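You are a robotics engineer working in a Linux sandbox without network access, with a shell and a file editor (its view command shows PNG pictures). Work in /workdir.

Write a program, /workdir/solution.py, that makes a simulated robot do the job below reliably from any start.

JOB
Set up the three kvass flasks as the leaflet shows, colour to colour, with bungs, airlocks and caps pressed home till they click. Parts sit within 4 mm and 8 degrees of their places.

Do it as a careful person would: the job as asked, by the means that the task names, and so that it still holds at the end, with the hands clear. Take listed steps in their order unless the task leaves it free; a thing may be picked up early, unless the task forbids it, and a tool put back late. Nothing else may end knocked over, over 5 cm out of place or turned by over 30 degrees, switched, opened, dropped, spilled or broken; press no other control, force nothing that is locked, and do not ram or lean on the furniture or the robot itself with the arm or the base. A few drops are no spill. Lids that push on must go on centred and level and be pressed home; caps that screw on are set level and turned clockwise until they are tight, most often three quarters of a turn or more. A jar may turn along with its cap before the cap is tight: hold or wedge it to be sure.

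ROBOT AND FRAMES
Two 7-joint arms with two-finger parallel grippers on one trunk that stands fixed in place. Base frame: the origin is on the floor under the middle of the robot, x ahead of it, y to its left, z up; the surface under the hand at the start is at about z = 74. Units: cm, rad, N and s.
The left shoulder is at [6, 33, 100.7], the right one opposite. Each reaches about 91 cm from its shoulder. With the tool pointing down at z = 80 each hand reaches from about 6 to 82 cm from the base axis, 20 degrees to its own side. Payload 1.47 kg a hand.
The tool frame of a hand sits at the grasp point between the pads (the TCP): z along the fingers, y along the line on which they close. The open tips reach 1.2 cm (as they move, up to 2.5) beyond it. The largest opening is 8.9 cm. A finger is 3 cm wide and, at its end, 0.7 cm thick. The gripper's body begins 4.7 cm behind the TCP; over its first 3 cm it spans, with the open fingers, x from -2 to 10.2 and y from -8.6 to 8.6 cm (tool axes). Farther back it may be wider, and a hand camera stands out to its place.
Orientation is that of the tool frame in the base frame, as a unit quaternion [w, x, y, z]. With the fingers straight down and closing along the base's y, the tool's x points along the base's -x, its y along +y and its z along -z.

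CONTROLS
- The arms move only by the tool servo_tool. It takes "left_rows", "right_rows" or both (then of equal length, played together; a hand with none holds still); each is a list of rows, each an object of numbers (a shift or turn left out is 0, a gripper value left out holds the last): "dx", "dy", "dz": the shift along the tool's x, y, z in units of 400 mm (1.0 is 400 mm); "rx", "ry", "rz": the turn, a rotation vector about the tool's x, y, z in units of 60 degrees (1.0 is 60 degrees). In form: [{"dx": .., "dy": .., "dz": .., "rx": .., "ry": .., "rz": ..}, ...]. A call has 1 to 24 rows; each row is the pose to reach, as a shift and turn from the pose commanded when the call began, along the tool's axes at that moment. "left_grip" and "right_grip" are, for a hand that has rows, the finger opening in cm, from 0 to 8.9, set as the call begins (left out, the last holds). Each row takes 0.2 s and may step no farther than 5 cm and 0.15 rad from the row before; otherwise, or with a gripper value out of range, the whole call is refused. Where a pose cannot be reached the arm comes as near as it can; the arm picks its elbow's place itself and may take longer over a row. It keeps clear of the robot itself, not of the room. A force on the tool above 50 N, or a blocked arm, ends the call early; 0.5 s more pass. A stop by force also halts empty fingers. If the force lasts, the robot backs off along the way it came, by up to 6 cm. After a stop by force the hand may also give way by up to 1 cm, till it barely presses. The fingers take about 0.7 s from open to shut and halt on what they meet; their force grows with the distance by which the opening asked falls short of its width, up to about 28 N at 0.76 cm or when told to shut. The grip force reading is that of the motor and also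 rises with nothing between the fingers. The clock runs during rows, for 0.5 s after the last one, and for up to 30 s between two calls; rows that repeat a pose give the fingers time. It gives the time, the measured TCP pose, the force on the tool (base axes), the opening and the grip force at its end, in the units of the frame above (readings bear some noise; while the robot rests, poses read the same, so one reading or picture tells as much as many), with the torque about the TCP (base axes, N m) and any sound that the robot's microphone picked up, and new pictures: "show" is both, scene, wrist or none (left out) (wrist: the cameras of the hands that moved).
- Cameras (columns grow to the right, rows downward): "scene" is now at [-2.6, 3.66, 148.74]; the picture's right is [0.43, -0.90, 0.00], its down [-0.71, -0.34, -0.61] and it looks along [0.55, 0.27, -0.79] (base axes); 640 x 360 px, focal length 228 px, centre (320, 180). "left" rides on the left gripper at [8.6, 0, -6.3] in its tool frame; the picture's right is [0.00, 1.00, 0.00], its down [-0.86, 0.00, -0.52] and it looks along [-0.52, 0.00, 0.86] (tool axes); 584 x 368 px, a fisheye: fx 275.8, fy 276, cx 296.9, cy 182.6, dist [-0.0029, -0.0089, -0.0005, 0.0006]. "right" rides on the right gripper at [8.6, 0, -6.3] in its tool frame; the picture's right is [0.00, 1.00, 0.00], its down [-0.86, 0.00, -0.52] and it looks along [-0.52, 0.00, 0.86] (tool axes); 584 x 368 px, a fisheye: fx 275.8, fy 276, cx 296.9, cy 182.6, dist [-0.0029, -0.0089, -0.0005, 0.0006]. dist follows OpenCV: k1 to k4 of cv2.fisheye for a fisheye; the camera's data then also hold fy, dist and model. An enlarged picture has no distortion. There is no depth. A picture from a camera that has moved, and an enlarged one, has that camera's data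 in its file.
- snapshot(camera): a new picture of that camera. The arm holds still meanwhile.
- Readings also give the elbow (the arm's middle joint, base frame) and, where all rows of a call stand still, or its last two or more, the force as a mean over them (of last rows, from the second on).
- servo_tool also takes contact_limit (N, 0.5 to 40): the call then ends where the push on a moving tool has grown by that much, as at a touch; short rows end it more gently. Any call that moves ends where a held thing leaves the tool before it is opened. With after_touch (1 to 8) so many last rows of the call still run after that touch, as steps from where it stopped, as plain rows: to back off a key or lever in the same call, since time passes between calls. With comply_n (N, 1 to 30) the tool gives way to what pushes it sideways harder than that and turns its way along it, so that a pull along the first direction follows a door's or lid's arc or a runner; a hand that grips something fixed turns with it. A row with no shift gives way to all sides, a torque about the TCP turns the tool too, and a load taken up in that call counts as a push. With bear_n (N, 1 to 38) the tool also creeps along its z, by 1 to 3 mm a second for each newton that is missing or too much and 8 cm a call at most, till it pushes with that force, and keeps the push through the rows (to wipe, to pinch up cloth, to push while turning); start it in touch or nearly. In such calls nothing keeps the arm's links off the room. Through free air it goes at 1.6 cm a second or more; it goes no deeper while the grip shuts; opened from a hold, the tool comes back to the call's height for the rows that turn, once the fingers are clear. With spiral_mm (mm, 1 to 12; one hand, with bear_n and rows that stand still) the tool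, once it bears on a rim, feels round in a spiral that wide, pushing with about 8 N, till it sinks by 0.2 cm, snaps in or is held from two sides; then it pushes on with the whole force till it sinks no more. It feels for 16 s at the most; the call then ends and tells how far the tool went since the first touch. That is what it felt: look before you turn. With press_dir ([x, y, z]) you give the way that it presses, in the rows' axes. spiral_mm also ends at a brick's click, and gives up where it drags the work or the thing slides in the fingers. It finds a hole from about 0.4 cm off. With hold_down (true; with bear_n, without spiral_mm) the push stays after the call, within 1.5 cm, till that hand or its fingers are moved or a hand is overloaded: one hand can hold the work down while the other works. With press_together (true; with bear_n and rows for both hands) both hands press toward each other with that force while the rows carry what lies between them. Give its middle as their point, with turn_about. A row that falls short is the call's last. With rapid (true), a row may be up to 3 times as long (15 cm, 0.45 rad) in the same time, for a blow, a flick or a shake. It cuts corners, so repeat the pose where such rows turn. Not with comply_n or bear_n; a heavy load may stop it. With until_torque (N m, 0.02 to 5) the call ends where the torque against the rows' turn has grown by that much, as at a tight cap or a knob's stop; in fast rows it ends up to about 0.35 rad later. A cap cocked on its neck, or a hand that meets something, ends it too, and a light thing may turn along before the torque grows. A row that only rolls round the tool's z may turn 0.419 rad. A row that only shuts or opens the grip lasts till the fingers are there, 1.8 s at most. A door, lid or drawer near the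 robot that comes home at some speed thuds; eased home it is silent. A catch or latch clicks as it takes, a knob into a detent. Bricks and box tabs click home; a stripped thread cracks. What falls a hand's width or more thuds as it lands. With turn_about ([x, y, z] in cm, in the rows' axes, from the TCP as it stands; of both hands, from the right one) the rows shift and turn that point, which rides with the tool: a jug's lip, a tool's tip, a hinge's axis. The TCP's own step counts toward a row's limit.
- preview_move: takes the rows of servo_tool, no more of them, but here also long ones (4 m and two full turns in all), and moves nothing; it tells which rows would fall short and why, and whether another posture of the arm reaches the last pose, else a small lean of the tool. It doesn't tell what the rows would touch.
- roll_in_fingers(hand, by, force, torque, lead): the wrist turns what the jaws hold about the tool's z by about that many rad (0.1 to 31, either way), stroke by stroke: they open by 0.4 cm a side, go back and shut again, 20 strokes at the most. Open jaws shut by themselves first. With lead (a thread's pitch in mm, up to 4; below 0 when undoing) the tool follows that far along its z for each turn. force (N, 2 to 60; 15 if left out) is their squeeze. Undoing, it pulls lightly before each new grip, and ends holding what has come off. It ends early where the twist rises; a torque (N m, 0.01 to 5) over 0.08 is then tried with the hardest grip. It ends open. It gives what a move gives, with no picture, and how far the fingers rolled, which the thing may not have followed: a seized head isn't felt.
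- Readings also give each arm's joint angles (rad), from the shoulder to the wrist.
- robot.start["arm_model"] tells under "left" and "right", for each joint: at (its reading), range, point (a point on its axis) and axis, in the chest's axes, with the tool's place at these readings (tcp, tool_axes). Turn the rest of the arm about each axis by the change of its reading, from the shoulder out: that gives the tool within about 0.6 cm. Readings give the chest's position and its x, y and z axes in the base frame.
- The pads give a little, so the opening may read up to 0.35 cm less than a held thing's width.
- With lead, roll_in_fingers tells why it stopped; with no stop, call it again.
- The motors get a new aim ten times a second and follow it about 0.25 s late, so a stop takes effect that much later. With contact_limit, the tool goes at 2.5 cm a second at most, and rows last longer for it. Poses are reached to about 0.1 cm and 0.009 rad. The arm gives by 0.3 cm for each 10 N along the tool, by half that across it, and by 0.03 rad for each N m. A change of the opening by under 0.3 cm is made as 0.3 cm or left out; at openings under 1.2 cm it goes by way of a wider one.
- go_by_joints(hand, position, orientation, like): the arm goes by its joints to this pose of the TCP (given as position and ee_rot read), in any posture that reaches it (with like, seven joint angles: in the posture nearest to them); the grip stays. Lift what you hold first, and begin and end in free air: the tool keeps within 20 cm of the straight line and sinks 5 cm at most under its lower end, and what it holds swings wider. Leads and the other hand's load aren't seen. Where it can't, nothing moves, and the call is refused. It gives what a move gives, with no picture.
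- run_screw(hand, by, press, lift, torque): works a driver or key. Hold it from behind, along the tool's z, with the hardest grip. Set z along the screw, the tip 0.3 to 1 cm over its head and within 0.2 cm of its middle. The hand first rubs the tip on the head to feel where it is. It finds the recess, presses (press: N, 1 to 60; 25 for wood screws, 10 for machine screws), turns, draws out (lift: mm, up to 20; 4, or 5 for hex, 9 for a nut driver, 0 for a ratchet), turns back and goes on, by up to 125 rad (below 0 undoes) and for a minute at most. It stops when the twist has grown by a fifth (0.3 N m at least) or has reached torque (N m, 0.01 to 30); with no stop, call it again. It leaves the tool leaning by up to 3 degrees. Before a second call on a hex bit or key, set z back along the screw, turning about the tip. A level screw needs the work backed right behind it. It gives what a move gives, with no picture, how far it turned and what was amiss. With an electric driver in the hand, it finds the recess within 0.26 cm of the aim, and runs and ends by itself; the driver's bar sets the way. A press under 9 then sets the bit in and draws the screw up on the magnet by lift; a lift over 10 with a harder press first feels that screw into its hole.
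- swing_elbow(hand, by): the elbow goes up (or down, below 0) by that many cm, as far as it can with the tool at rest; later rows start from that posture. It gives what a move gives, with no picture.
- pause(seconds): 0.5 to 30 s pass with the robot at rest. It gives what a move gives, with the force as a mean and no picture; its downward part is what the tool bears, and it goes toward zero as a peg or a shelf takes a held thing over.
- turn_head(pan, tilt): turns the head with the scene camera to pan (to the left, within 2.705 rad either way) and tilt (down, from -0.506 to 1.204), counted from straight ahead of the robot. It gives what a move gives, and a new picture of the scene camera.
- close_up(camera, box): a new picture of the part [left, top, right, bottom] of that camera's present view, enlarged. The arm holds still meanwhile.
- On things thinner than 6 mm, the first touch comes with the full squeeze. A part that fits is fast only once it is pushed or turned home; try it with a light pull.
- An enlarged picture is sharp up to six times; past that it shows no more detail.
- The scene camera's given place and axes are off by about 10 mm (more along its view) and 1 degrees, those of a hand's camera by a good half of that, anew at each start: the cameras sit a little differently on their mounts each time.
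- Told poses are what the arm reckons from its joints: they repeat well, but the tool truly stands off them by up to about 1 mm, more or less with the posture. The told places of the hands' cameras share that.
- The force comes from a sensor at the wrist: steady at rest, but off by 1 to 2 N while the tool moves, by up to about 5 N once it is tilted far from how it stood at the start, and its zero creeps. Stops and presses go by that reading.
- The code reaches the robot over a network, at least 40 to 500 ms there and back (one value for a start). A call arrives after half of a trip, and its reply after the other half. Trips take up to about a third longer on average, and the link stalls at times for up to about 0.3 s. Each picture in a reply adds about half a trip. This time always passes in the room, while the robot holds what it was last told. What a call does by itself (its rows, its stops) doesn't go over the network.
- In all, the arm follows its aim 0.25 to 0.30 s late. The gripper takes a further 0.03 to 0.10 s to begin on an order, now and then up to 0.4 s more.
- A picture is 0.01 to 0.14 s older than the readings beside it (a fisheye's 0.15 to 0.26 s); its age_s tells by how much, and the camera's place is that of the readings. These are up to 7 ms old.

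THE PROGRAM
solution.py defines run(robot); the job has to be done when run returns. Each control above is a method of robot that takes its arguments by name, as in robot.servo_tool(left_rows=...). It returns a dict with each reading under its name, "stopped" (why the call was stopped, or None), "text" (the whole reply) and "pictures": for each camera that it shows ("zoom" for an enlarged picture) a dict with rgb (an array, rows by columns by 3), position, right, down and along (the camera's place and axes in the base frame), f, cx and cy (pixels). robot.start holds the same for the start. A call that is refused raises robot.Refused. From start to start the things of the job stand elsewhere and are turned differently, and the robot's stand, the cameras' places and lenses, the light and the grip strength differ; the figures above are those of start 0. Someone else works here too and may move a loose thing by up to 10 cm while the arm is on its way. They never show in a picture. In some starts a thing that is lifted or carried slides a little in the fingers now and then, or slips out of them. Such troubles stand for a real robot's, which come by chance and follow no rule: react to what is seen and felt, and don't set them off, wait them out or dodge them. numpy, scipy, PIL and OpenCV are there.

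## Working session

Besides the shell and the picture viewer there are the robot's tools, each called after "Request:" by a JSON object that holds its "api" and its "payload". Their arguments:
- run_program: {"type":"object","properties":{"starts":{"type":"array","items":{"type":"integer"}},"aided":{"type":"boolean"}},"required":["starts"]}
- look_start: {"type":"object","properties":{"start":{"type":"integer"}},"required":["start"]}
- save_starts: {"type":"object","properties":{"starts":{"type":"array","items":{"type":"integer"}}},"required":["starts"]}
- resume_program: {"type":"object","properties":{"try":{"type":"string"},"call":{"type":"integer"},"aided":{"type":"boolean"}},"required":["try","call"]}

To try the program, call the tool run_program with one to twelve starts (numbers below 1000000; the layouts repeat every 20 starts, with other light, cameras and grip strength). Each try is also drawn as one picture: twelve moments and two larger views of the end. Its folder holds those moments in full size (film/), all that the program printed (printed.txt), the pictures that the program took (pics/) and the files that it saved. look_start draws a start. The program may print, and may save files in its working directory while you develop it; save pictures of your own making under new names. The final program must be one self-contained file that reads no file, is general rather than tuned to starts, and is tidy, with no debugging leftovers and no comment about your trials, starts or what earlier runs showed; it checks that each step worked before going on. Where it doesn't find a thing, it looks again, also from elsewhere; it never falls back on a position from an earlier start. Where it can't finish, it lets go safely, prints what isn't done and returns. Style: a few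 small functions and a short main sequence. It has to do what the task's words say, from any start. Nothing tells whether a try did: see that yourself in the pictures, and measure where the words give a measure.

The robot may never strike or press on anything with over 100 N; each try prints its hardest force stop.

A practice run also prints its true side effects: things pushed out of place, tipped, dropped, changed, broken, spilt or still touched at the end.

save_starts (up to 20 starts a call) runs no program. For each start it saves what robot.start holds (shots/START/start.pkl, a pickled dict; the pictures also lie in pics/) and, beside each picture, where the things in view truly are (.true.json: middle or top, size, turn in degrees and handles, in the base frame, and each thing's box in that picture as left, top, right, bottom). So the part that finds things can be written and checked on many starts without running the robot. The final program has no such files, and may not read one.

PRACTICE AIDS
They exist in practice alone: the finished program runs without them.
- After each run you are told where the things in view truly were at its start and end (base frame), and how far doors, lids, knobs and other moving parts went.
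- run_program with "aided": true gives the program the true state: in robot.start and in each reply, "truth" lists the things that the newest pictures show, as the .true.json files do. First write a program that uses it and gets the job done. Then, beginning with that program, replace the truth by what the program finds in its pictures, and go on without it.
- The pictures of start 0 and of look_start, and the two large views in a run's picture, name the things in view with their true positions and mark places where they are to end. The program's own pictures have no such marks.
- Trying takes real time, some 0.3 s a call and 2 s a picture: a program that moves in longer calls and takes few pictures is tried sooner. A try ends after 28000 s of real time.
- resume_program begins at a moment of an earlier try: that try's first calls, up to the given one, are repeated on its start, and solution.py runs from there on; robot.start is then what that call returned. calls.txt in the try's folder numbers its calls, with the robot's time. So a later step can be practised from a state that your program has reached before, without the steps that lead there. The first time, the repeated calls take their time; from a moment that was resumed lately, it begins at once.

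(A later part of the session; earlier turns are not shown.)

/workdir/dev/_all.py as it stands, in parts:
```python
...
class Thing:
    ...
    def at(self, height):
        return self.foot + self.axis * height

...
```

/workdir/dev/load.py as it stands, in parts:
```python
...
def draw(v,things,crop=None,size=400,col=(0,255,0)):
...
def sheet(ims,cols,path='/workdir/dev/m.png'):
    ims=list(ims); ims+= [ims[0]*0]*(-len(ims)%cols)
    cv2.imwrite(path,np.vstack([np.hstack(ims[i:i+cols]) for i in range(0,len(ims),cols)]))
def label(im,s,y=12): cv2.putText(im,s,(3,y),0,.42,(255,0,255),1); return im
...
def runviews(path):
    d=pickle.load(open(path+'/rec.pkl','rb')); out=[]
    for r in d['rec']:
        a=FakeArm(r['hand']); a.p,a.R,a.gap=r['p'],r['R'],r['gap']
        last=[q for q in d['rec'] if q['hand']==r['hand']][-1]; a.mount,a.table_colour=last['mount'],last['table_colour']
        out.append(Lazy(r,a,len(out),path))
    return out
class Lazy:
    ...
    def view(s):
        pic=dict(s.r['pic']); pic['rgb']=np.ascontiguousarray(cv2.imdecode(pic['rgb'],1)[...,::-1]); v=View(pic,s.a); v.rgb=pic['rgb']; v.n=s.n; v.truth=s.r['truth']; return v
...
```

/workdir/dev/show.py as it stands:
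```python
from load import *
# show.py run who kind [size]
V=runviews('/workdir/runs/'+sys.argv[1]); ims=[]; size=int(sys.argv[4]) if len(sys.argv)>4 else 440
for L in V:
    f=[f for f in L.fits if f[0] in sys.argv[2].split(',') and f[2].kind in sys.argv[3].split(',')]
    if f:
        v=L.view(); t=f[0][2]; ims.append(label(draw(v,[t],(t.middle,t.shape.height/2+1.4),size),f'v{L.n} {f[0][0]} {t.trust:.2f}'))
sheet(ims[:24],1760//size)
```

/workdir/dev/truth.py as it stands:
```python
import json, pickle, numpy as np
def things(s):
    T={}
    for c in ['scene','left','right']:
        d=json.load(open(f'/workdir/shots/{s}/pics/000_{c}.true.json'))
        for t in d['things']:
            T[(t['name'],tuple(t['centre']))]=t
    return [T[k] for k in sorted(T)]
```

View /workdir/dev/layouts.png

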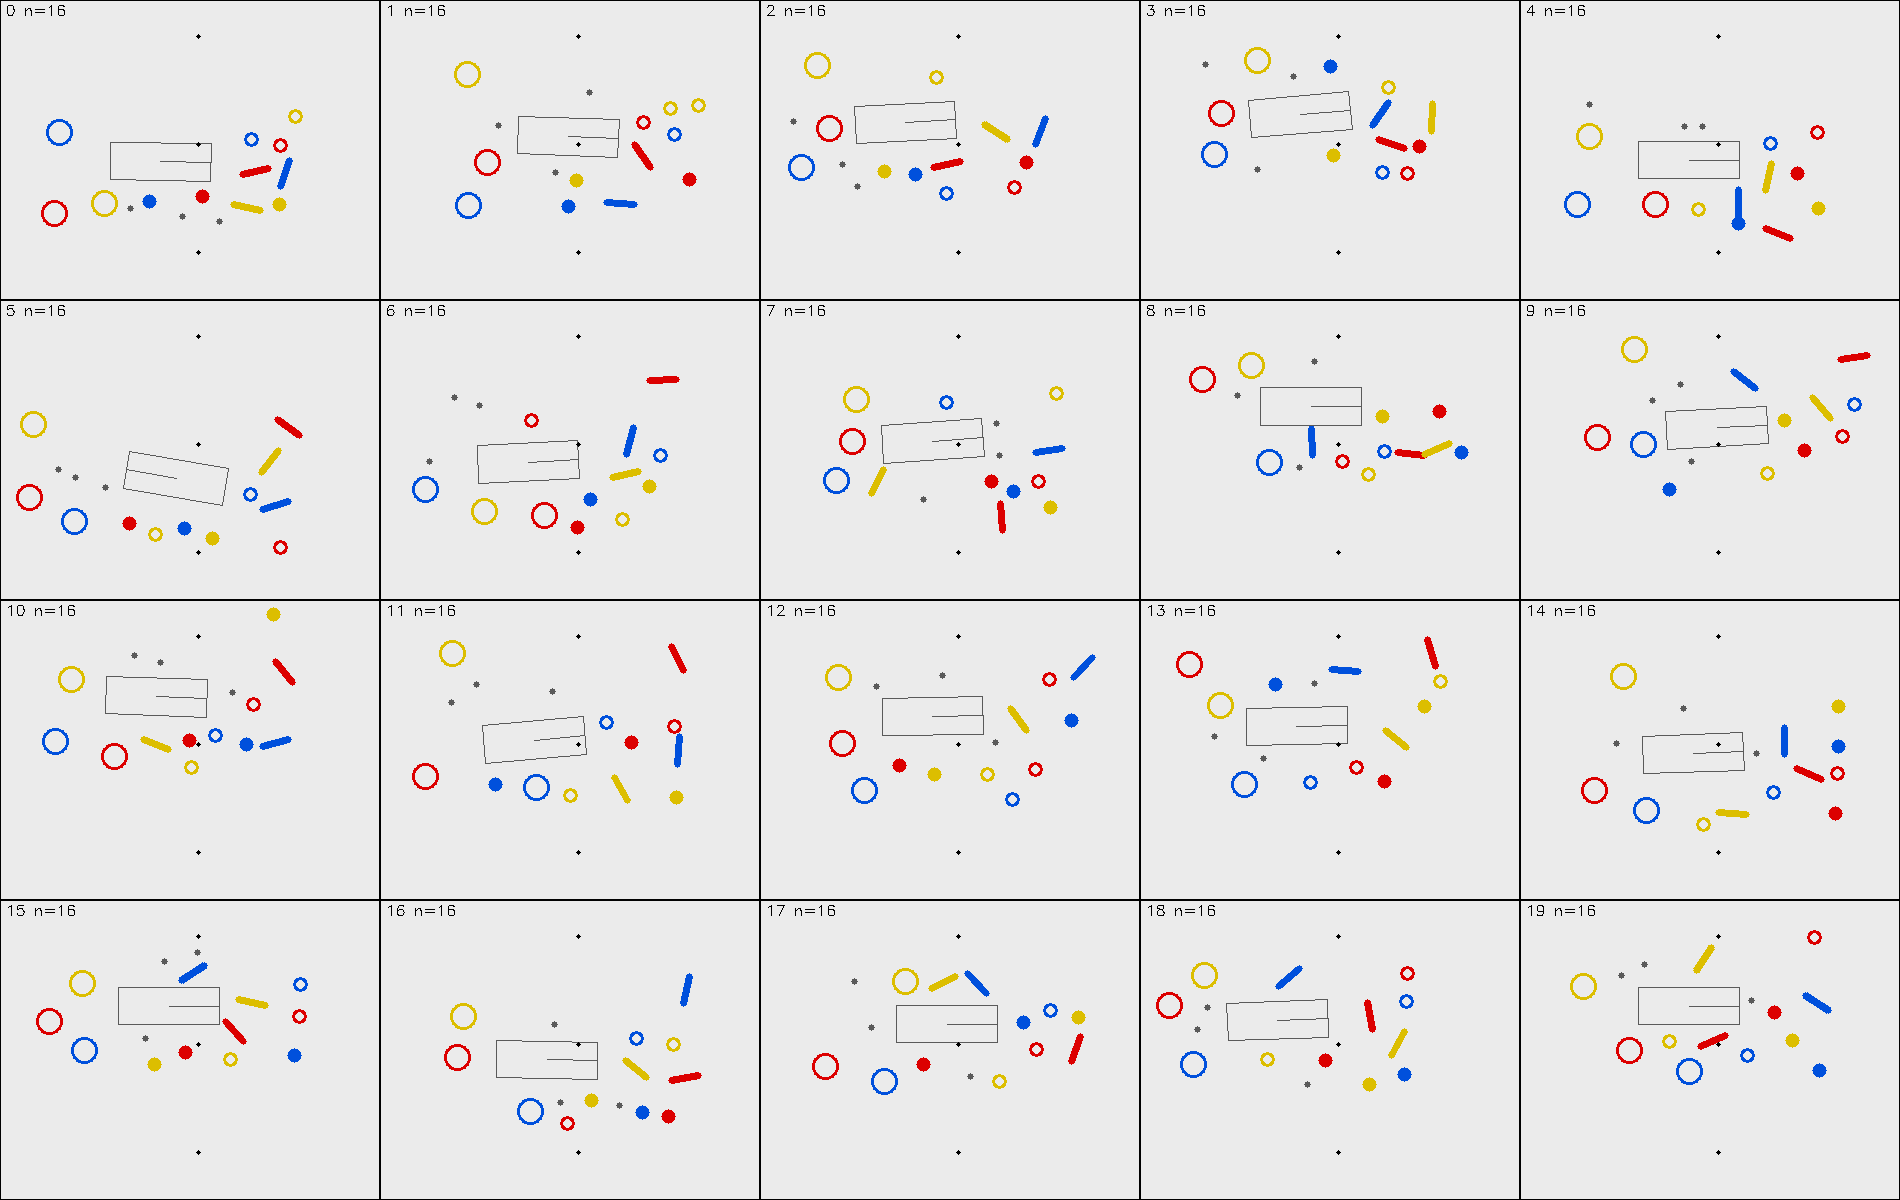

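View /workdir/start0/pics/000_scene.png

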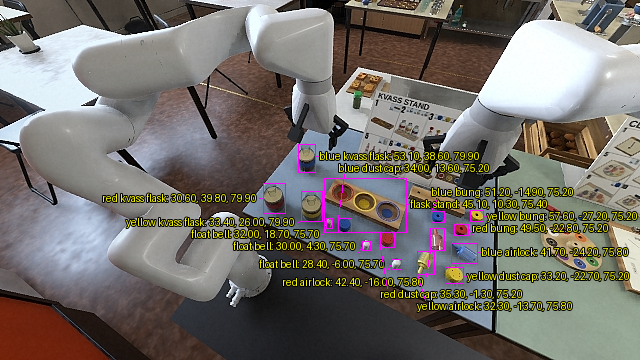

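```bash
cd /workdir && awk '/choose == red bung/{f=1} /choose == white bell/{f=0} f' runs/012_start0/log.txt | grep -v "withdraw\|pick  \|put_in_place  " | sed 's/; the commanded pose is now the measured one//; s/elbz [0-9.]* //' | cut -c1-190 | head -130
```

```text
 289.7 choose == red bung left grasp [ 49.35 -22.22  77.57] y105 p-15 put [45.53 19.37 89.47] y45 p-15  (0.5s)
 298.0    v39 pick: red bung [ 49.6  -22.87  75.18] tilt 0.0 tr 0.71 ERR [ 0.1  -0.07 -0.02] truetilt 0 moved [ 0.12 -0.18  0.  ]
 303.9    l {'contact_limit': 6} [ 49.47 -22.48  77.63] F [0.1, -0.5, -0.3] gap 4.98 []
 305.4    v40 pick: red bung [ 49.61 -22.94  75.18] tilt 0.0 tr 0.76 ERR [ 0.11 -0.14 -0.02] truetilt 0 moved [ 0.01 -0.08  0.  ]
 309.4    l {'left_grip': 0.0} [ 49.49 -22.48  77.68] F [0.4, -0.6, 0.5] gap 3.19 []
 316.3    v41 measure_held: red bung [45.28 19.05 93.55] tilt 4.5 tr 0.51 ERR [-0.02 -0.05 -0.25] truetilt 0 moved [ 0.07  0.01 -0.21]
 316.3    v41 measure_held: red bung [45.62 19.44 93.05] tilt 21.9 tr 0.44 ERR [ 0.32  0.34 -0.75] truetilt 0 moved [ 0.41  0.4  -0.71]
 316.3    v41 measure_stack: red flask [45.18 19.04 81.18] tilt 0.0 tr 0.49 ERR [-0.02 -0.06 -0.02] truetilt 0 moved [-0.01  0.01  0.  ]
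 319.6    v42 measure_held: red bung [45.15 19.04 89.2 ] tilt 5.3 tr 0.78 ERR [-0.05  0.04 -0.2 ] truetilt 5 moved [-0.02  0.05  0.11]
 319.6    v42 measure_held: red bung [45.15 19.04 89.2 ] tilt 5.2 tr 0.79 ERR [-0.05  0.04 -0.2 ] truetilt 5 moved [-0.02  0.05  0.11]
 323.7    l {'contact_limit': 4} [45.55 19.3  89.71] F [-0.6, -0.7, 0.4] gap 3.69 ["stopped in row 8 (left hand): the force on the tool changed by as much as was asked; the commanded pose no
 323.7 insert  (0.5s)
 325.3    l {'bear_n': 12} [45.71 19.31 89.7 ] F [-4.1, -0.2, 12.9] gap 3.69 []
 326.9    l {'bear_n': 20} [45.74 19.29 89.69] F [-6.1, 1.0, 20.5] gap 3.69 []
 328.5    l {'bear_n': 27} [45.81 19.27 89.61] F [-9.0, 1.0, 28.0] gap 3.69 ['heard: snap']
 330.1    l {'bear_n': 1.5} [45.61 19.32 89.57] F [0.3, -1.2, 1.8] gap 3.69 []
 330.1 press_home True (0.0s)
 334.6    v43 put_in_place: red bung [45.28 19.01 87.08] tilt 0.0 tr 0.95 ERR [-0.02  0.01 -0.02] truetilt 0 moved [ 0.1  -0.03  0.  ]
 334.6 choose == yellow bung right grasp [ 57.62 -27.29  77.63] y-60 p0 put [45.09 10.32 89.53] y-15 p0  (0.5s)
 348.5    v44 pick: yellow bung [ 57.61 -27.17  75.18] tilt 0.0 tr 0.75 ERR [ 0.01  0.03 -0.02] truetilt 0 moved [-0.    0.11  0.  ]
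 354.2    r {'contact_limit': 6} [ 57.66 -27.15  77.63] F [0.7, 0.1, 0.1] gap 5.02 []
 355.5    v45 pick: yellow bung [ 57.64 -27.25  75.18] tilt 0.0 tr 0.73 ERR [ 0.04 -0.05 -0.02] truetilt 0 moved [ 0.02 -0.08  0.  ]
 359.6    r {'right_grip': 0.0} [ 57.67 -27.14  77.7 ] F [1.0, 0.1, 1.4] gap 3.27 []
 366.3    v46 measure_held: yellow bung [45.27 10.26 93.74] tilt 0.4 tr 0.44 ERR [ 0.17 -0.04 -0.16] truetilt 1 moved [ 0.14 -0.03 -0.13]
 366.3    v46 measure_held: yellow bung [46.57  9.85 92.66] tilt 8.9 tr 0.55 ERR [ 1.47 -0.45 -1.24] truetilt 1 moved [ 1.43 -0.43 -1.2 ]
 366.3    v46 measure_stack: yellow flask [45.09 10.35 81.18] tilt 0.0 tr 0.44 ERR [-0.01  0.05 -0.02] truetilt 0 moved [-0.    0.03  0.  ]
 369.6    v47 measure_held: yellow bung [44.97 10.38 89.26] tilt 0.6 tr 0.56 ERR [ 1.17 -0.42 -1.24] truetilt 9 moved [-0.14  0.03  0.18]
 369.6    v47 measure_held: yellow bung [44.95 10.39 89.28] tilt 0.8 tr 0.55 ERR [ 1.15 -0.41 -1.22] truetilt 9 moved [-0.16  0.04  0.2 ]
 373.9    r {'contact_limit': 4} [44.26 10.67 90.8 ] F [0.5, 0.3, 0.2] gap 3.27 ["stopped in row 8 (right hand): the force on the tool changed by as much as was asked; the commanded pose now
 373.9 insert  (0.5s)
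 375.5    r {'bear_n': 12} [44.31 10.75 90.78] F [-2.8, -3.2, 12.1] gap 3.31 []
 377.1    r {'bear_n': 20} [44.36 10.78 90.77] F [-4.3, -4.4, 20.0] gap 3.31 []
 378.7    r {'bear_n': 27} [44.54 10.88 90.65] F [-3.6, -5.2, 24.9] gap 3.76 []
 380.2    r {'bear_n': 33} [45.02 10.73 89.79] F [2.0, -6.4, 25.1] gap 3.76 []
 381.8    r {'bear_n': 1.5} [44.5  10.68 89.8 ] F [1.5, -0.3, 2.7] gap 3.76 []
 381.8 press_home False (0.0s)
 386.3    v48 put_in_place: yellow bung [45.26 10.16 87.08] tilt 0.0 tr 0.79 ERR [ 0.06 -0.04 -0.12] truetilt 0 moved [ 0.18 -0.19  0.  ]
 390.2    r {'right_grip': 0.0} [45.2  10.17 93.76] F [0.5, -0.2, 0.1] gap 0.0 []
 392.9    r {'contact_limit': 4} [45.33 10.19 90.96] F [0.4, -0.1, 0.9] gap 0.0 ["stopped in row 9 (right hand): the force on the tool changed by as much as was asked; the commanded pose now
 394.4    r {'bear_n': 12} [45.38 10.25 90.96] F [-1.9, -3.1, 12.8] gap 0.0 []
 396.0    r {'bear_n': 20} [45.41 10.25 90.89] F [-4.3, -4.6, 19.7] gap 0.0 ['heard: snap']
 397.6    r {'bear_n': 1.5} [45.3  10.16 90.86] F [0.4, -0.1, 1.2] gap 0.0 []
 397.6 press_home True (0.0s)
 401.0 press_with_tips True (0.0s)
 401.0 choose == blue bung right grasp [ 51.28 -15.08  77.63] y-30 p0 put [44.95  1.48 89.53] y-30 p0  (0.5s)
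 406.0    v49 pick: blue bung [ 51.2  -14.96  75.18] tilt 0.0 tr 0.81 ERR [ 0.   -0.06 -0.02] truetilt 0 moved [-0.07  0.11  0.  ]
 411.9    r {'contact_limit': 6} [ 51.26 -14.96  77.57] F [0.7, 0.0, 0.6] gap 5.02 []
 413.2    v50 pick: blue bung [ 51.22 -14.98  75.18] tilt 0.0 tr 0.67 ERR [ 0.02 -0.08 -0.02] truetilt 0 moved [ 0.02 -0.02  0.  ]
 417.3    r {'right_grip': 0.0} [ 51.26 -14.98  77.62] F [0.6, -0.2, 2.0] gap 3.27 []
 423.0    v51 measure_held: blue bung [45.04  1.42 93.82] tilt 0.6 tr 0.46 ERR [ 0.04 -0.08  0.02] truetilt 0 moved [ 0.03 -0.07 -0.04]
 423.0    v51 measure_held: blue bung [46.28  0.7  92.71] tilt 9.8 tr 0.42 ERR [ 1.28 -0.8  -1.09] truetilt 0 moved [ 1.27 -0.79 -1.16]
 423.0    v51 measure_stack: blue flask [45.01  1.53 81.18] tilt 0.0 tr 0.45 ERR [ 0.01  0.03 -0.02] truetilt 0 moved [0.06 0.05 0.  ]
 426.4    v52 measure_held: blue bung [44.9   1.53 89.19] tilt 0.1 tr 0.80 ERR [ 0.   -0.07  0.09] truetilt 0 moved [-0.1   0.06  0.14]
 426.4    v52 measure_held: blue bung [44.91  1.53 89.19] tilt 0.1 tr 0.78 ERR [ 0.01 -0.07  0.09] truetilt 0 moved [-0.1   0.06  0.14]
 430.3    r {'contact_limit': 4} [45.1   1.53 89.63] F [0.2, -0.4, 0.9] gap 3.8 ["stopped in row 7 (right hand): the force on the tool changed by as much as was asked; the commanded pose now
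 430.3 insert  (0.5s)
 431.8    r {'bear_n': 12} [45.2   1.61 89.63] F [-2.7, -3.2, 12.2] gap 3.8 []
 433.4    r {'bear_n': 20} [45.2   1.61 89.62] F [-4.1, -5.4, 19.4] gap 3.8 []
 435.0    r {'bear_n': 27} [45.22  1.64 89.61] F [-6.4, -7.2, 26.2] gap 3.8 []
 436.6    r {'bear_n': 33} [45.22  1.66 89.61] F [-8.4, -9.2, 33.0] gap 3.8 []
 438.2    r {'bear_n': 38} [45.22  1.67 89.61] F [-10.0, -10.7, 38.1] gap 3.8 []
 439.8    r {'bear_n': 1.5} [45.07  1.54 89.63] F [1.1, 0.1, 0.7] gap 3.8 []
 439.8 press_home False (0.0s)
 445.6    v53 put_in_place: blue bung [45.1   1.5  87.08] tilt 0.0 tr 0.65 ERR [ 0.1  -0.1  -0.12] truetilt 0 moved [ 0.09 -0.03  0.  ]
 449.5    r {'right_grip': 0.0} [45.1   1.49 93.71] F [0.7, 0.4, 0.2] gap 0.0 []
 452.2    r {'contact_limit': 4} [45.11  1.59 90.96] F [0.5, 0.2, 0.9] gap 0.0 ["stopped in row 10 (right hand): the force on the tool changed by as much as was asked; the commanded pose now
 453.8    r {'bear_n': 12} [45.19  1.62 90.97] F [-2.2, -1.5, 12.8] gap 0.0 []
 455.4    r {'bear_n': 20} [45.21  1.64 90.96] F [-4.4, -3.9, 20.6] gap 0.0 []
 457.0    r {'bear_n': 27} [45.2   1.65 90.86] F [-6.4, -5.9, 26.0] gap 0.0 ['heard: snap']
 458.6    r {'bear_n': 1.5} [45.04  1.54 90.85] F [0.8, 0.3, 0.7] gap 0.0 []
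 458.6 press_home True (0.0s)
 461.9 press_with_tips True (0.0s)
 461.9   preview ['left hand would fall short: row 5, 6, 7, 8, 9, 10, 11, 12, 13, 14 (row 5: the arm would meet the other arm; short by 11.3 cm and 0.401 rad; no clear posture reaches the l'
 461.9   preview ['left hand would fall short: row 4, 5, 6, 7, 8, 9, 10, 11, 12, 13, 14 (row 4: the arm would meet the other arm; short by 2.4 cm and 0.087 rad; no clear posture reaches the'
 461.9 choose == red airlock right grasp [ 41.07 -16.23  77.  ] y-166 p-15 put [44.09 19.33 91.3 ] y-15 p75  (0.3s)
 471.2    v54 pick: red airlock [ 42.51 -15.91  75.78] tilt 90.0 tr 0.66 ERR [ 0.11  0.09 -0.02] truetilt 90 moved [ 0.05 -0.02  0.  ]
 477.1    r {'contact_limit': 6} [ 41.12 -16.18  76.98] F [0.7, 0.0, 0.7] gap 4.67 []
 478.4    v55 pick: red airlock [ 42.51 -15.93  75.78] tilt 90.0 tr 0.74 ERR [ 0.11  0.07 -0.02] truetilt 90 moved [-0.   -0.03  0.  ]
 482.6    r {'right_grip': 0.0} [ 41.11 -16.18  76.98] F [0.6, 0.1, 0.6] gap 3.53 []
 494.3    v56 measure_held: red airlock [45.33 18.91 97.58] tilt 0.8 tr 0.66 ERR [ 0.23 -0.09  0.18] truetilt 1 moved [ 0.15 -0.07  0.13]
 494.3    v56 measure_held: red airlock [45.33 18.91 97.58] tilt 0.8 tr 0.67 ERR [ 0.23 -0.09  0.18] truetilt 1 moved [ 0.15 -0.07  0.13]
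 494.3    v56 measure_stack: red bung [45.64 18.98 87.08] tilt 0.0 tr 0.41 ERR [ 0.34 -0.12 -0.02] truetilt 0 moved [ 0.36 -0.04  0.  ]
 497.6    v57 measure_held: red airlock [45.7  18.97 92.84] tilt 0.4 tr 0.73 ERR [ 0.2  -0.03  0.14] truetilt 1 moved [-0.02 -0.   -0.  ]
 497.6    v57 measure_held: red airlock [45.7  18.97 92.83] tilt 0.4 tr 0.74 ERR [ 0.2  -0.03  0.13] truetilt 1 moved [-0.02 -0.   -0.01]
 501.1    r {'contact_limit': 4} [44.41 19.35 93.25] F [0.8, -0.6, 1.6] gap 3.53 ["stopped in row 5 (right hand): the force on the tool changed by as much as was asked; the commanded pose no
 519.5    r {'bear_n': 8, 'spiral_mm': 3} [44.3  19.51 91.45] F [-0.5, -4.1, 11.1] gap 3.53 ['the right tool went since the first touch: [-0.04, 0.11, -0.01]']
 519.5 insert  (0.5s)
 521.1    r {'bear_n': 12} [44.3  19.52 91.45] F [-1.2, -4.1, 12.2] gap 3.53 []
 522.7    r {'bear_n': 20} [44.36 19.57 91.44] F [-2.8, -6.2, 20.5] gap 3.53 []
 524.3    r {'bear_n': 27} [44.32 19.59 91.38] F [-3.9, -8.0, 26.1] gap 3.53 ['heard: snap']
 525.9    r {'bear_n': 1.5} [44.28 19.48 91.36] F [2.7, -1.2, 0.0] gap 3.53 []
 525.9 press_home True (0.0s)
 530.4    v58 put_in_place: red airlock [45.4  19.19 89.88] tilt 0.0 tr 0.61 ERR [ 0.1  -0.01 -0.02] truetilt 0 moved [-0.23  0.21  0.  ]
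 530.4 choose == yellow airlock right grasp [ 34.46 -14.04  76.96] y-13 p-45 put [44.12 10.47 92.16] y-15 p45  (0.3s)
 539.3    v59 pick: yellow airlock [ 32.24 -13.71  75.78] tilt 90.0 tr 0.72 ERR [-0.06 -0.01 -0.02] truetilt 90 moved [ 0.02 -0.16  0.  ]
 545.4    r {'contact_limit': 6} [ 34.48 -14.27  76.99] F [-0.3, 0.9, -0.5] gap 4.79 []
 546.7    v60 pick: yellow airlock [ 32.25 -13.69  75.78] tilt 90.0 tr 0.76 ERR [-0.05  0.01 -0.02] truetilt 90 moved [0.   0.02 0.  ]
 551.2    r {'right_grip': 0.0} [ 34.48 -14.28  77.  ] F [-0.2, 0.9, -0.4] gap 3.5 []
 559.7    v61 measure_held: yellow airlock [45.33 10.07 97.59] tilt 0.6 tr 0.77 ERR [ 0.13 -0.13 -0.01] truetilt 1 moved [ 0.09 -0.06  0.02]
 559.7    v61 measure_held: yellow airlock [45.39 10.06 97.57] tilt 0.3 tr 0.75 ERR [ 0.19 -0.14 -0.03] truetilt 1 moved [ 0.14 -0.07  0.  ]
 559.7    v61 measure_stack: yellow bung [45.39 10.22 87.08] tilt 0.0 tr 0.55 ERR [ 0.09  0.02 -0.02] truetilt 0 moved [0.12 0.06 0.  ]
 563.1    v62 measure_held: yellow airlock [45.31 10.2  92.89] tilt 0.2 tr 0.80 ERR [ 0.11 -0.1  -0.01] truetilt 1 moved [-0.06  0.01  0.02]
 563.1    v62 measure_held: yellow airlock [45.3  10.2  92.89] tilt 0.2 tr 0.82 ERR [ 0.1  -0.1  -0.01] truetilt 1 moved [-0.06  0.01  0.01]
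 566.6    r {'contact_limit': 4} [44.3  10.61 94.08] F [1.0, 0.0, 1.2] gap 3.5 ["stopped in row 5 (right hand): the force on the tool changed by as much as was asked; the commanded pose now 
 585.0    r {'bear_n': 8, 'spiral_mm': 3} [44.3  10.48 92.34] F [-1.2, 2.6, 8.1] gap 3.5 ['the right tool went since the first touch: [0.04, -0.12, 0.0]']
 585.0 insert  (0.6s)
 586.6    r {'bear_n': 12} [44.28 10.52 92.31] F [-1.9, 1.3, 12.4] gap 3.5 []
 588.2    r {'bear_n': 20} [44.31 10.56 92.28] F [-3.8, -1.1, 19.5] gap 3.5 []
 589.8    r {'bear_n': 27} [44.3  10.59 92.21] F [-6.1, -2.9, 27.3] gap 3.5 ['heard: snap']
 591.3    r {'bear_n': 1.5} [44.32 10.34 92.23] F [0.0, 2.9, 1.4] gap 3.5 []
 591.3 press_home True (0.0s)
 595.9    v63 put_in_place: yellow airlock [45.34 10.17 89.88] tilt 0.0 tr 0.60 ERR [ 0.04 -0.03 -0.02] truetilt 0 moved [-0.05 -0.05  0.  ]
 595.9 choose == blue airlock right grasp [ 40.95 -26.34  76.96] y-109 p-45 put [43.95  1.81 92.16] y-15 p45  (0.2s)
 605.4    v64 pick: blue airlock [ 41.73 -24.11  75.78] tilt 90.0 tr 0.65 ERR [ 0.03  0.09 -0.02] truetilt 90 moved [0.03 0.07 0.  ]
 611.0    r {'contact_limit': 6} [ 41.01 -26.16  76.9 ] F [0.3, -0.3, 1.2] gap 4.79 []
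 612.4    v65 pick: blue airlock [ 41.78 -24.15  75.78] tilt 90.0 tr 0.64 ERR [ 0.08  0.05 -0.02] truetilt 90 moved [ 0.04 -0.04  0.  ]
 616.5    r {'right_grip': 0.0} [ 41.01 -26.18  76.93] F [0.3, -0.8, 1.7] gap 3.53 []
 626.1    v66 measure_held: blue airlock [45.4   1.35 97.53] tilt 0.7 tr 0.68 ERR [ 0.4  -0.15 -0.07] truetilt 0 moved [ 0.28 -0.08 -0.05]
 626.1    v66 measure_held: blue airlock [45.41  1.34 97.53] tilt 0.6 tr 0.68 ERR [ 0.41 -0.16 -0.07] truetilt 0 moved [ 0.29 -0.09 -0.05]
 626.1    v66 measure_stack: blue bung [45.17  1.55 87.08] tilt 0.0 tr 0.72 ERR [ 0.07 -0.05 -0.02] truetilt 0 moved [0.08 0.05 0.  ]
 629.5    v67 measure_held: blue airlock [45.28  1.51 92.87] tilt 0.9 tr 0.61 ERR [ 0.48 -0.09 -0.13] truetilt 1 moved [ 0.08 -0.01 -0.04]
 629.5    v67 measure_held: blue airlock [45.27  1.51 92.88] tilt 0.8 tr 0.58 ERR [ 0.47 -0.09 -0.12] truetilt 1 moved [ 0.07 -0.01 -0.03]
 633.0    r {'contact_limit': 4} [43.79  1.95 94.12] F [1.9, -0.6, 1.3] gap 3.53 ["stopped in row 5 (right hand): the force on the tool changed by as much as was asked; the commanded pose no
 637.7    r {'bear_n': 8, 'spiral_mm': 3} [43.92  1.85 92.19] F [1.7, -0.6, 3.5] gap 3.53 ['the right tool went since the first touch: [0.12, -0.09, -1.88]', 'stopped in row 4 (right hand): 
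 637.7 insert  (0.5s)
 639.3    r {'bear_n': 12} [43.95  1.91 92.15] F [-1.0, -4.2, 13.0] gap 3.53 []
 640.9    r {'bear_n': 20} [43.94  1.93 92.13] F [-1.7, -5.8, 19.3] gap 3.53 []
 642.5    r {'bear_n': 27} [43.91  1.93 92.08] F [-4.1, -7.4, 25.9] gap 3.53 []
 644.1    r {'bear_n': 33} [43.94  1.95 92.02] F [-5.3, -9.9, 33.1] gap 3.53 ['heard: snap']
 645.7    r {'bear_n': 1.5} [43.97  1.87 92.05] F [1.5, 0.1, -0.4] gap 3.53 []
```

```bash
cd /workdir/dev && cat data.py | head -40; python3 - <<'E'
import json,glob
for s in (1,12):
    f=glob.glob(f'/workdir/shots/{s}/pics/*scene*.true.json')
    for t in json.load(open(f[0])) if f else []:
        if 'airlock' in str(t): print(s,t)
E
python3 show.py 012_start0 measure_held bung,bell 440
```

```text
import sys,pickle,glob,numpy as np,cv2
sys.path.insert(0,'/workdir/dev')
from truth import things as true_things
from scipy.spatial.transform import Rotation
def q2R(q): return Rotation.from_quat([q[1],q[2],q[3],q[0]]).as_matrix()
def old(s):
    d=pickle.load(open(f'/workdir/runs/010_start{s}/rec.pkl','rb')); out=[]
    for r in d['rec']:
        if r['h']=='scene': continue
        h=r['h']; out.append(dict(hand=h,pic=r['pic'],p=np.array(r['st'][h+'_position']),R=q2R(r['st'][h+'_ee_rot']),gap=8.9,tag=r['tag']))
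    return out,true_things(s)
def new(path):
    d=pickle.load(open(path+'/rec.pkl','rb')); return d['rec'],d['truth']
```

View /workdir/dev/m.png

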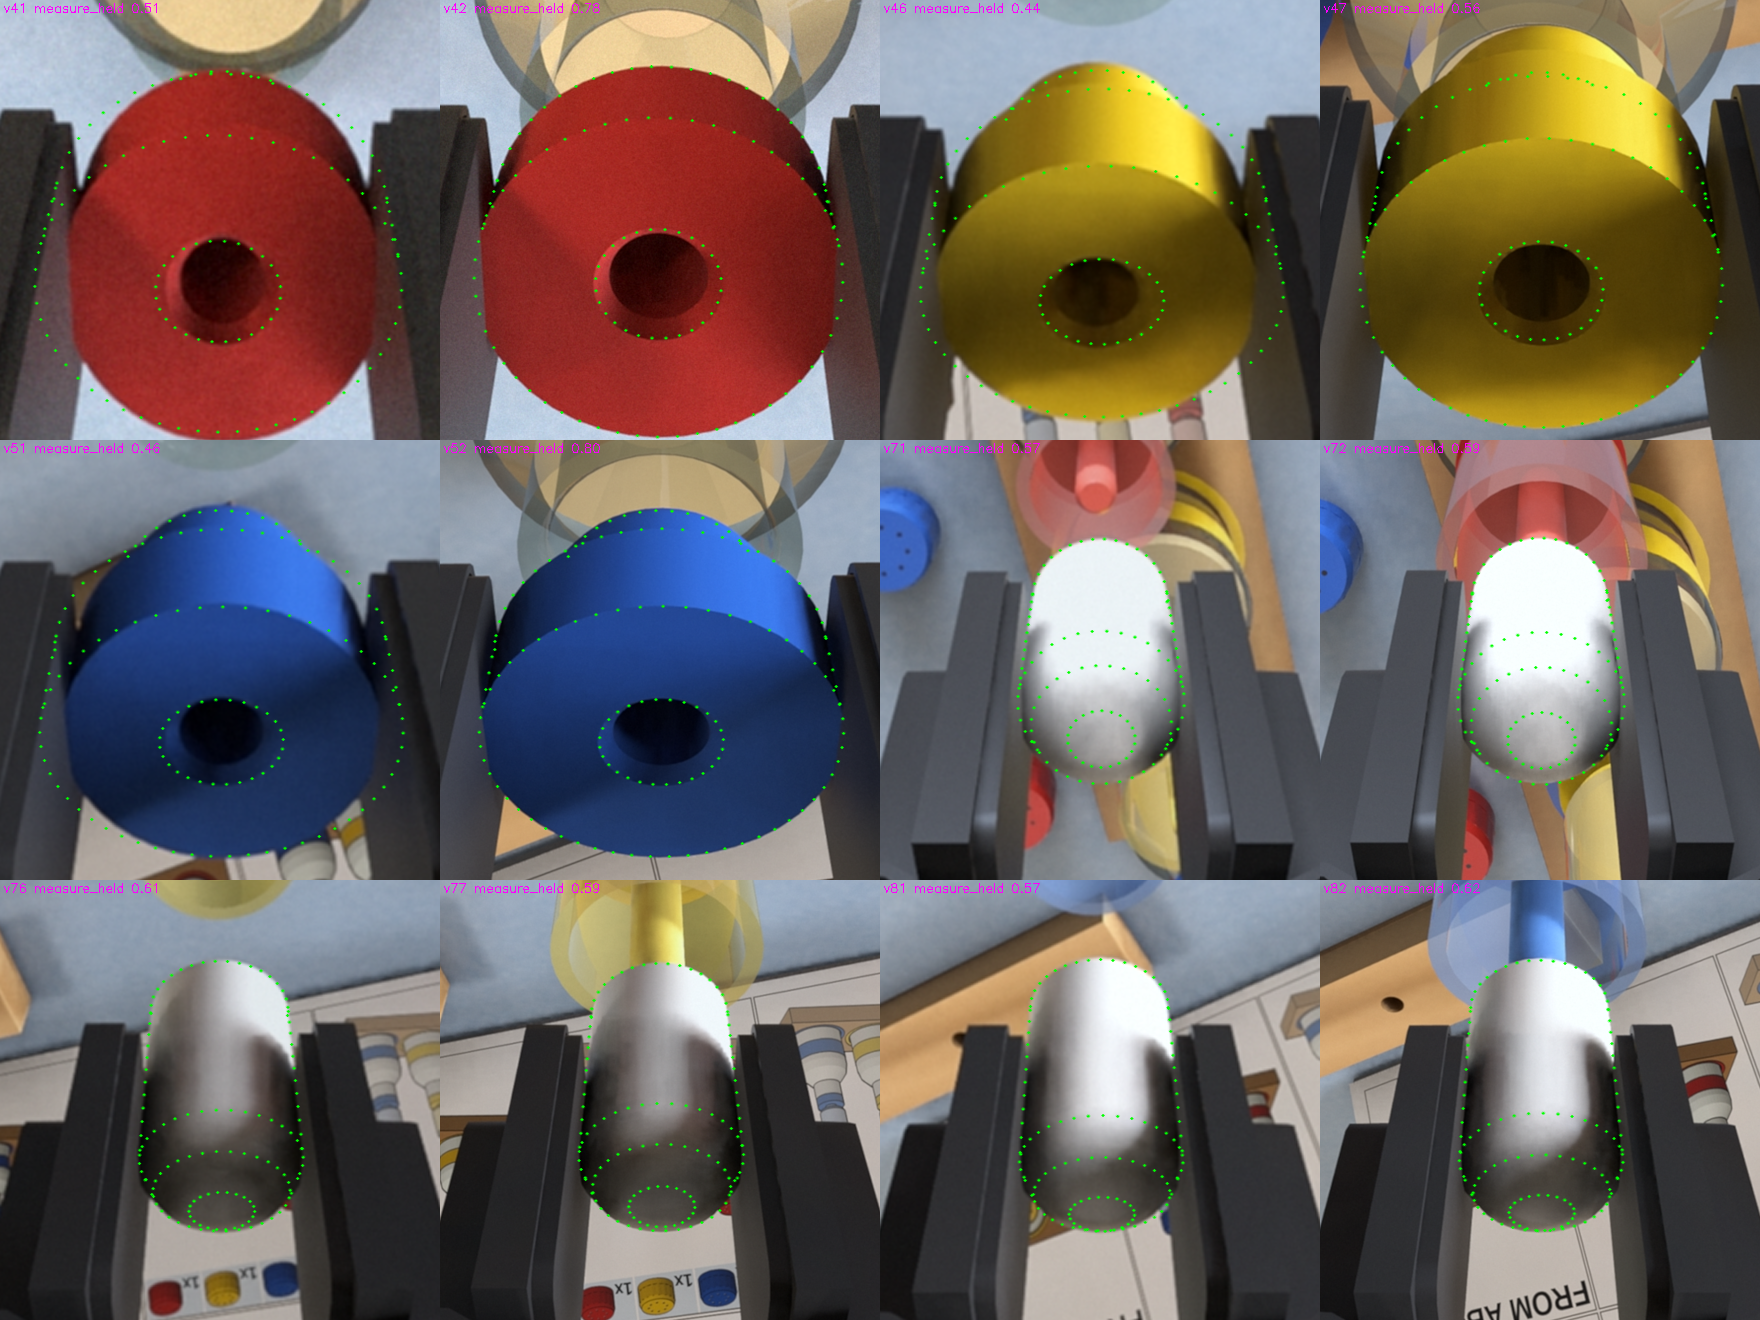

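```bash
cd /workdir/dev && cat > t1.py <<'E'
from load import *
V=runviews('/workdir/runs/012_start0'); ims=[]
for n in (57,62,67):
    L=V[n]; v=L.view(); t=[f for f in L.fits if f[0]=='measure_held'][0][2]
    ims.append(label(draw(v,[t],(t.middle,5.2),620),f'v{n}'))
for n in (57,62,67):
    L=V[n]; v=L.view(); t=[f for f in L.fits if f[0]=='measure_held'][0][2]
    ims.append(label(draw(v,[],(t.middle,5.2),620),f'v{n}'))
sheet(ims,3)
E
python3 t1.py
```

```text
(no output)
```

View /workdir/dev/m.png

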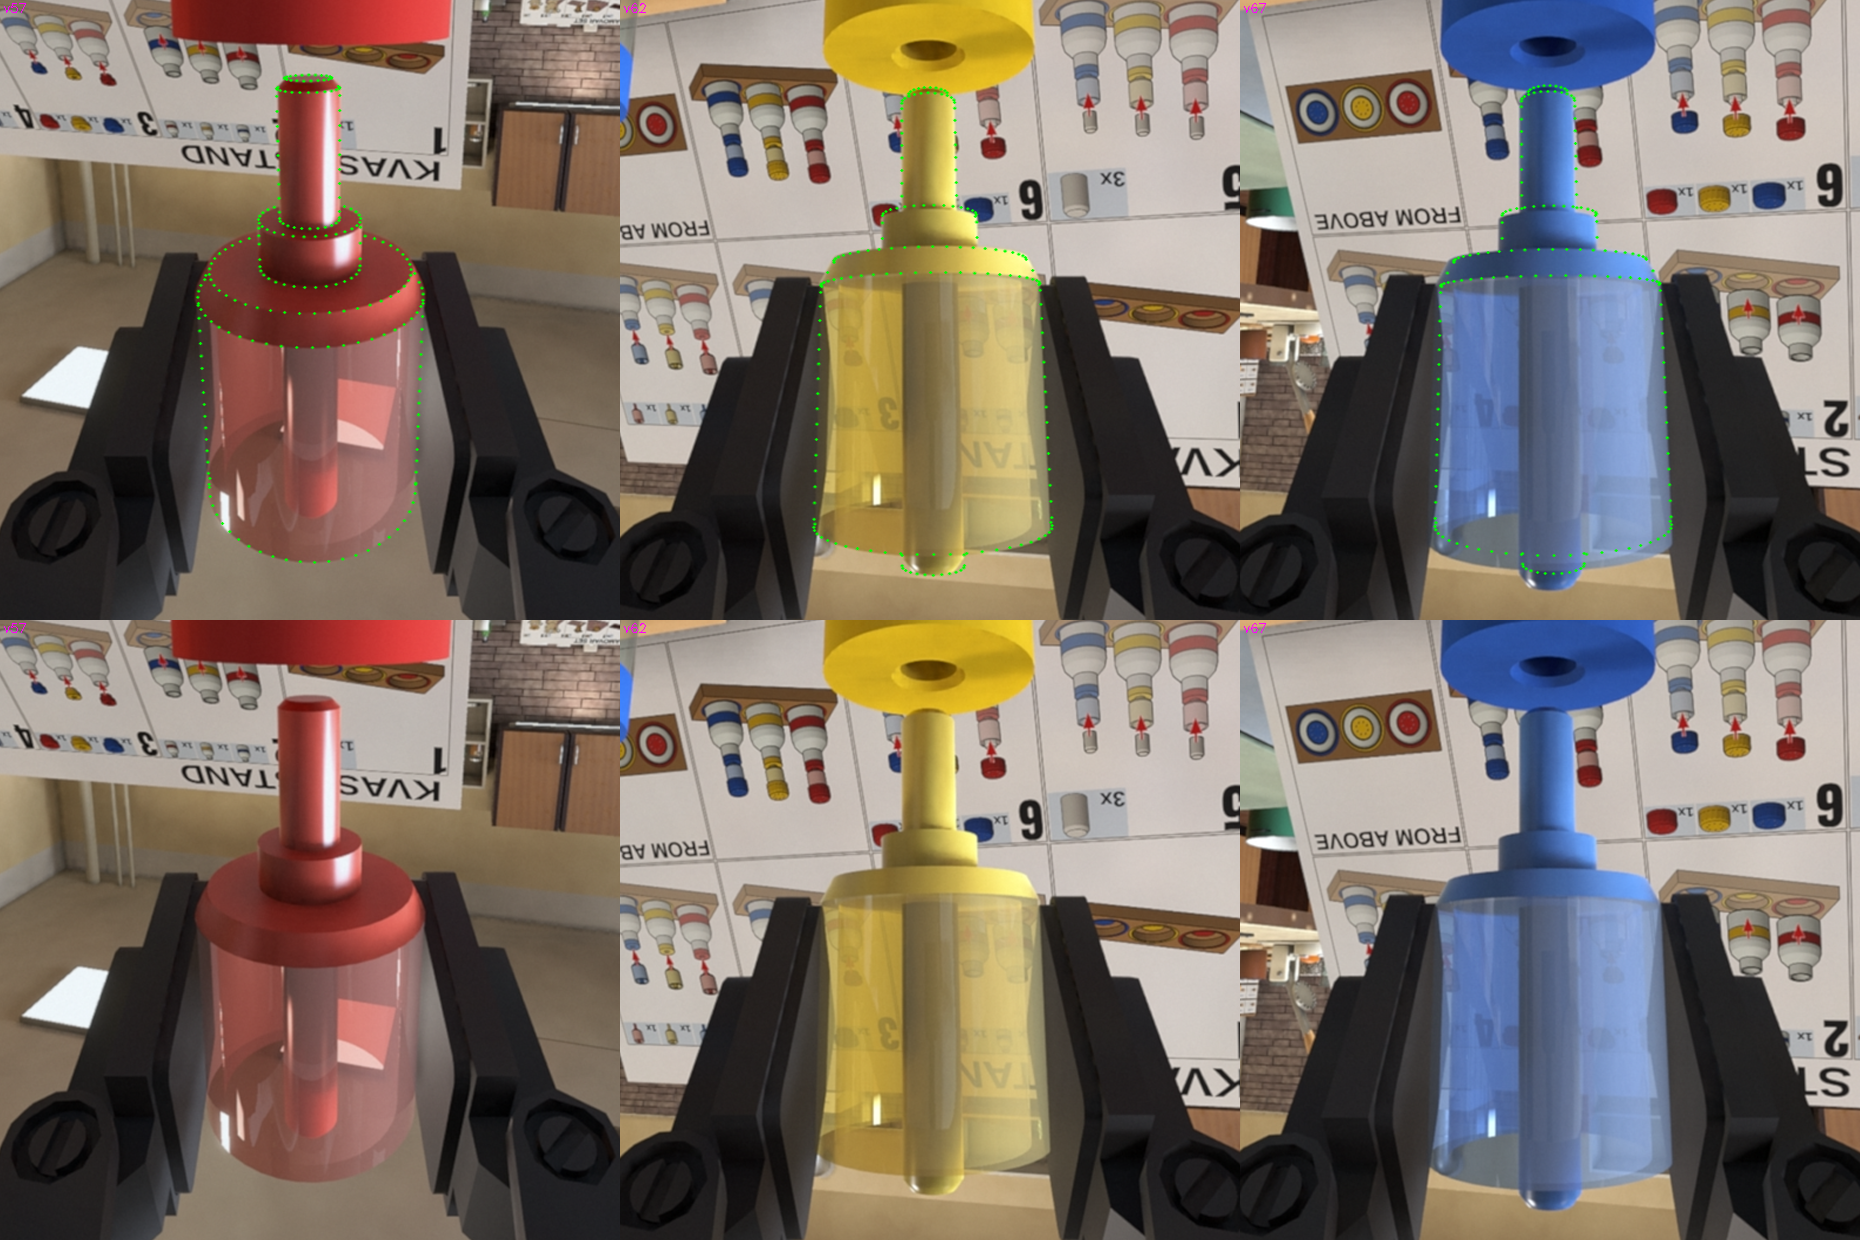

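```bash
cd /workdir/dev && cat > t1.py <<'E'
from load import *
V=runviews('/workdir/runs/012_start0'); ims=[]; seen=set()
for L in V:
    f=[f for f in L.fits if f[0]=='measure_held' and f[2].kind in('flask','cap')]
    if f and str(f[0][1]) not in seen:
        seen.add(str(f[0][1])); v=L.view(); t=f[0][1]
        ims.append(label(draw(v,[t],(t.at(7) if t.kind=='flask' else t.middle,4.8 if t.kind=='flask' else 2.9),600),f'v{L.n}'))
sheet(ims,3)
E
python3 t1.py; awk '/choose == red cap/{f=1} f' ../runs/012_start0/log.txt | grep  "bear_n\|contact_limit': 4" | cut -c1-120 | head -12
```

```text
 800.7    r {'contact_limit': 4} [44.62 19.27 95.47] F [1.4, -0.1, 1.3] gap 4.26 elbz 124.1 ["stopped in row 9 (right ha
 802.3    r {'bear_n': 12} [44.65 19.37 95.43] F [0.9, -2.6, 11.6] gap 4.26 elbz 124.11 []
 803.9    r {'bear_n': 20} [44.72 19.45 95.34] F [0.4, -3.8, 17.9] gap 4.26 elbz 124.11 ['heard: snap']
 805.5    r {'bear_n': 1.5} [44.61 19.36 95.34] F [2.0, 0.7, 2.7] gap 4.22 elbz 124.08 []
 844.3    r {'contact_limit': 4} [45.4  10.05 95.53] F [0.9, 0.7, 1.0] gap 4.29 elbz 126.39 ["stopped in row 10 (right h
 845.9    r {'bear_n': 12} [45.5  10.11 95.48] F [-1.1, -1.6, 12.2] gap 4.29 elbz 126.39 []
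 847.5    r {'bear_n': 20} [45.53 10.17 95.38] F [-2.5, -3.1, 18.9] gap 4.29 elbz 126.3 ['heard: snap']
 849.1    r {'bear_n': 1.5} [45.45 10.07 95.34] F [0.6, 0.3, 2.4] gap 4.29 elbz 126.39 []
 885.8    r {'contact_limit': 4} [45.12  1.64 95.52] F [1.1, 0.6, 0.7] gap 4.26 elbz 128.49 ["stopped in row 10 (right h
 887.4    r {'bear_n': 12} [45.19  1.74 95.5 ] F [-2.0, -1.9, 12.6] gap 4.26 elbz 128.52 []
 889.0    r {'bear_n': 20} [45.24  1.81 95.49] F [-3.1, -2.6, 19.5] gap 4.26 elbz 128.52 []
 890.6    r {'bear_n': 27} [45.25  1.8  95.4 ] F [-4.7, -4.5, 26.7] gap 4.26 elbz 128.4 ['heard: snap']
```

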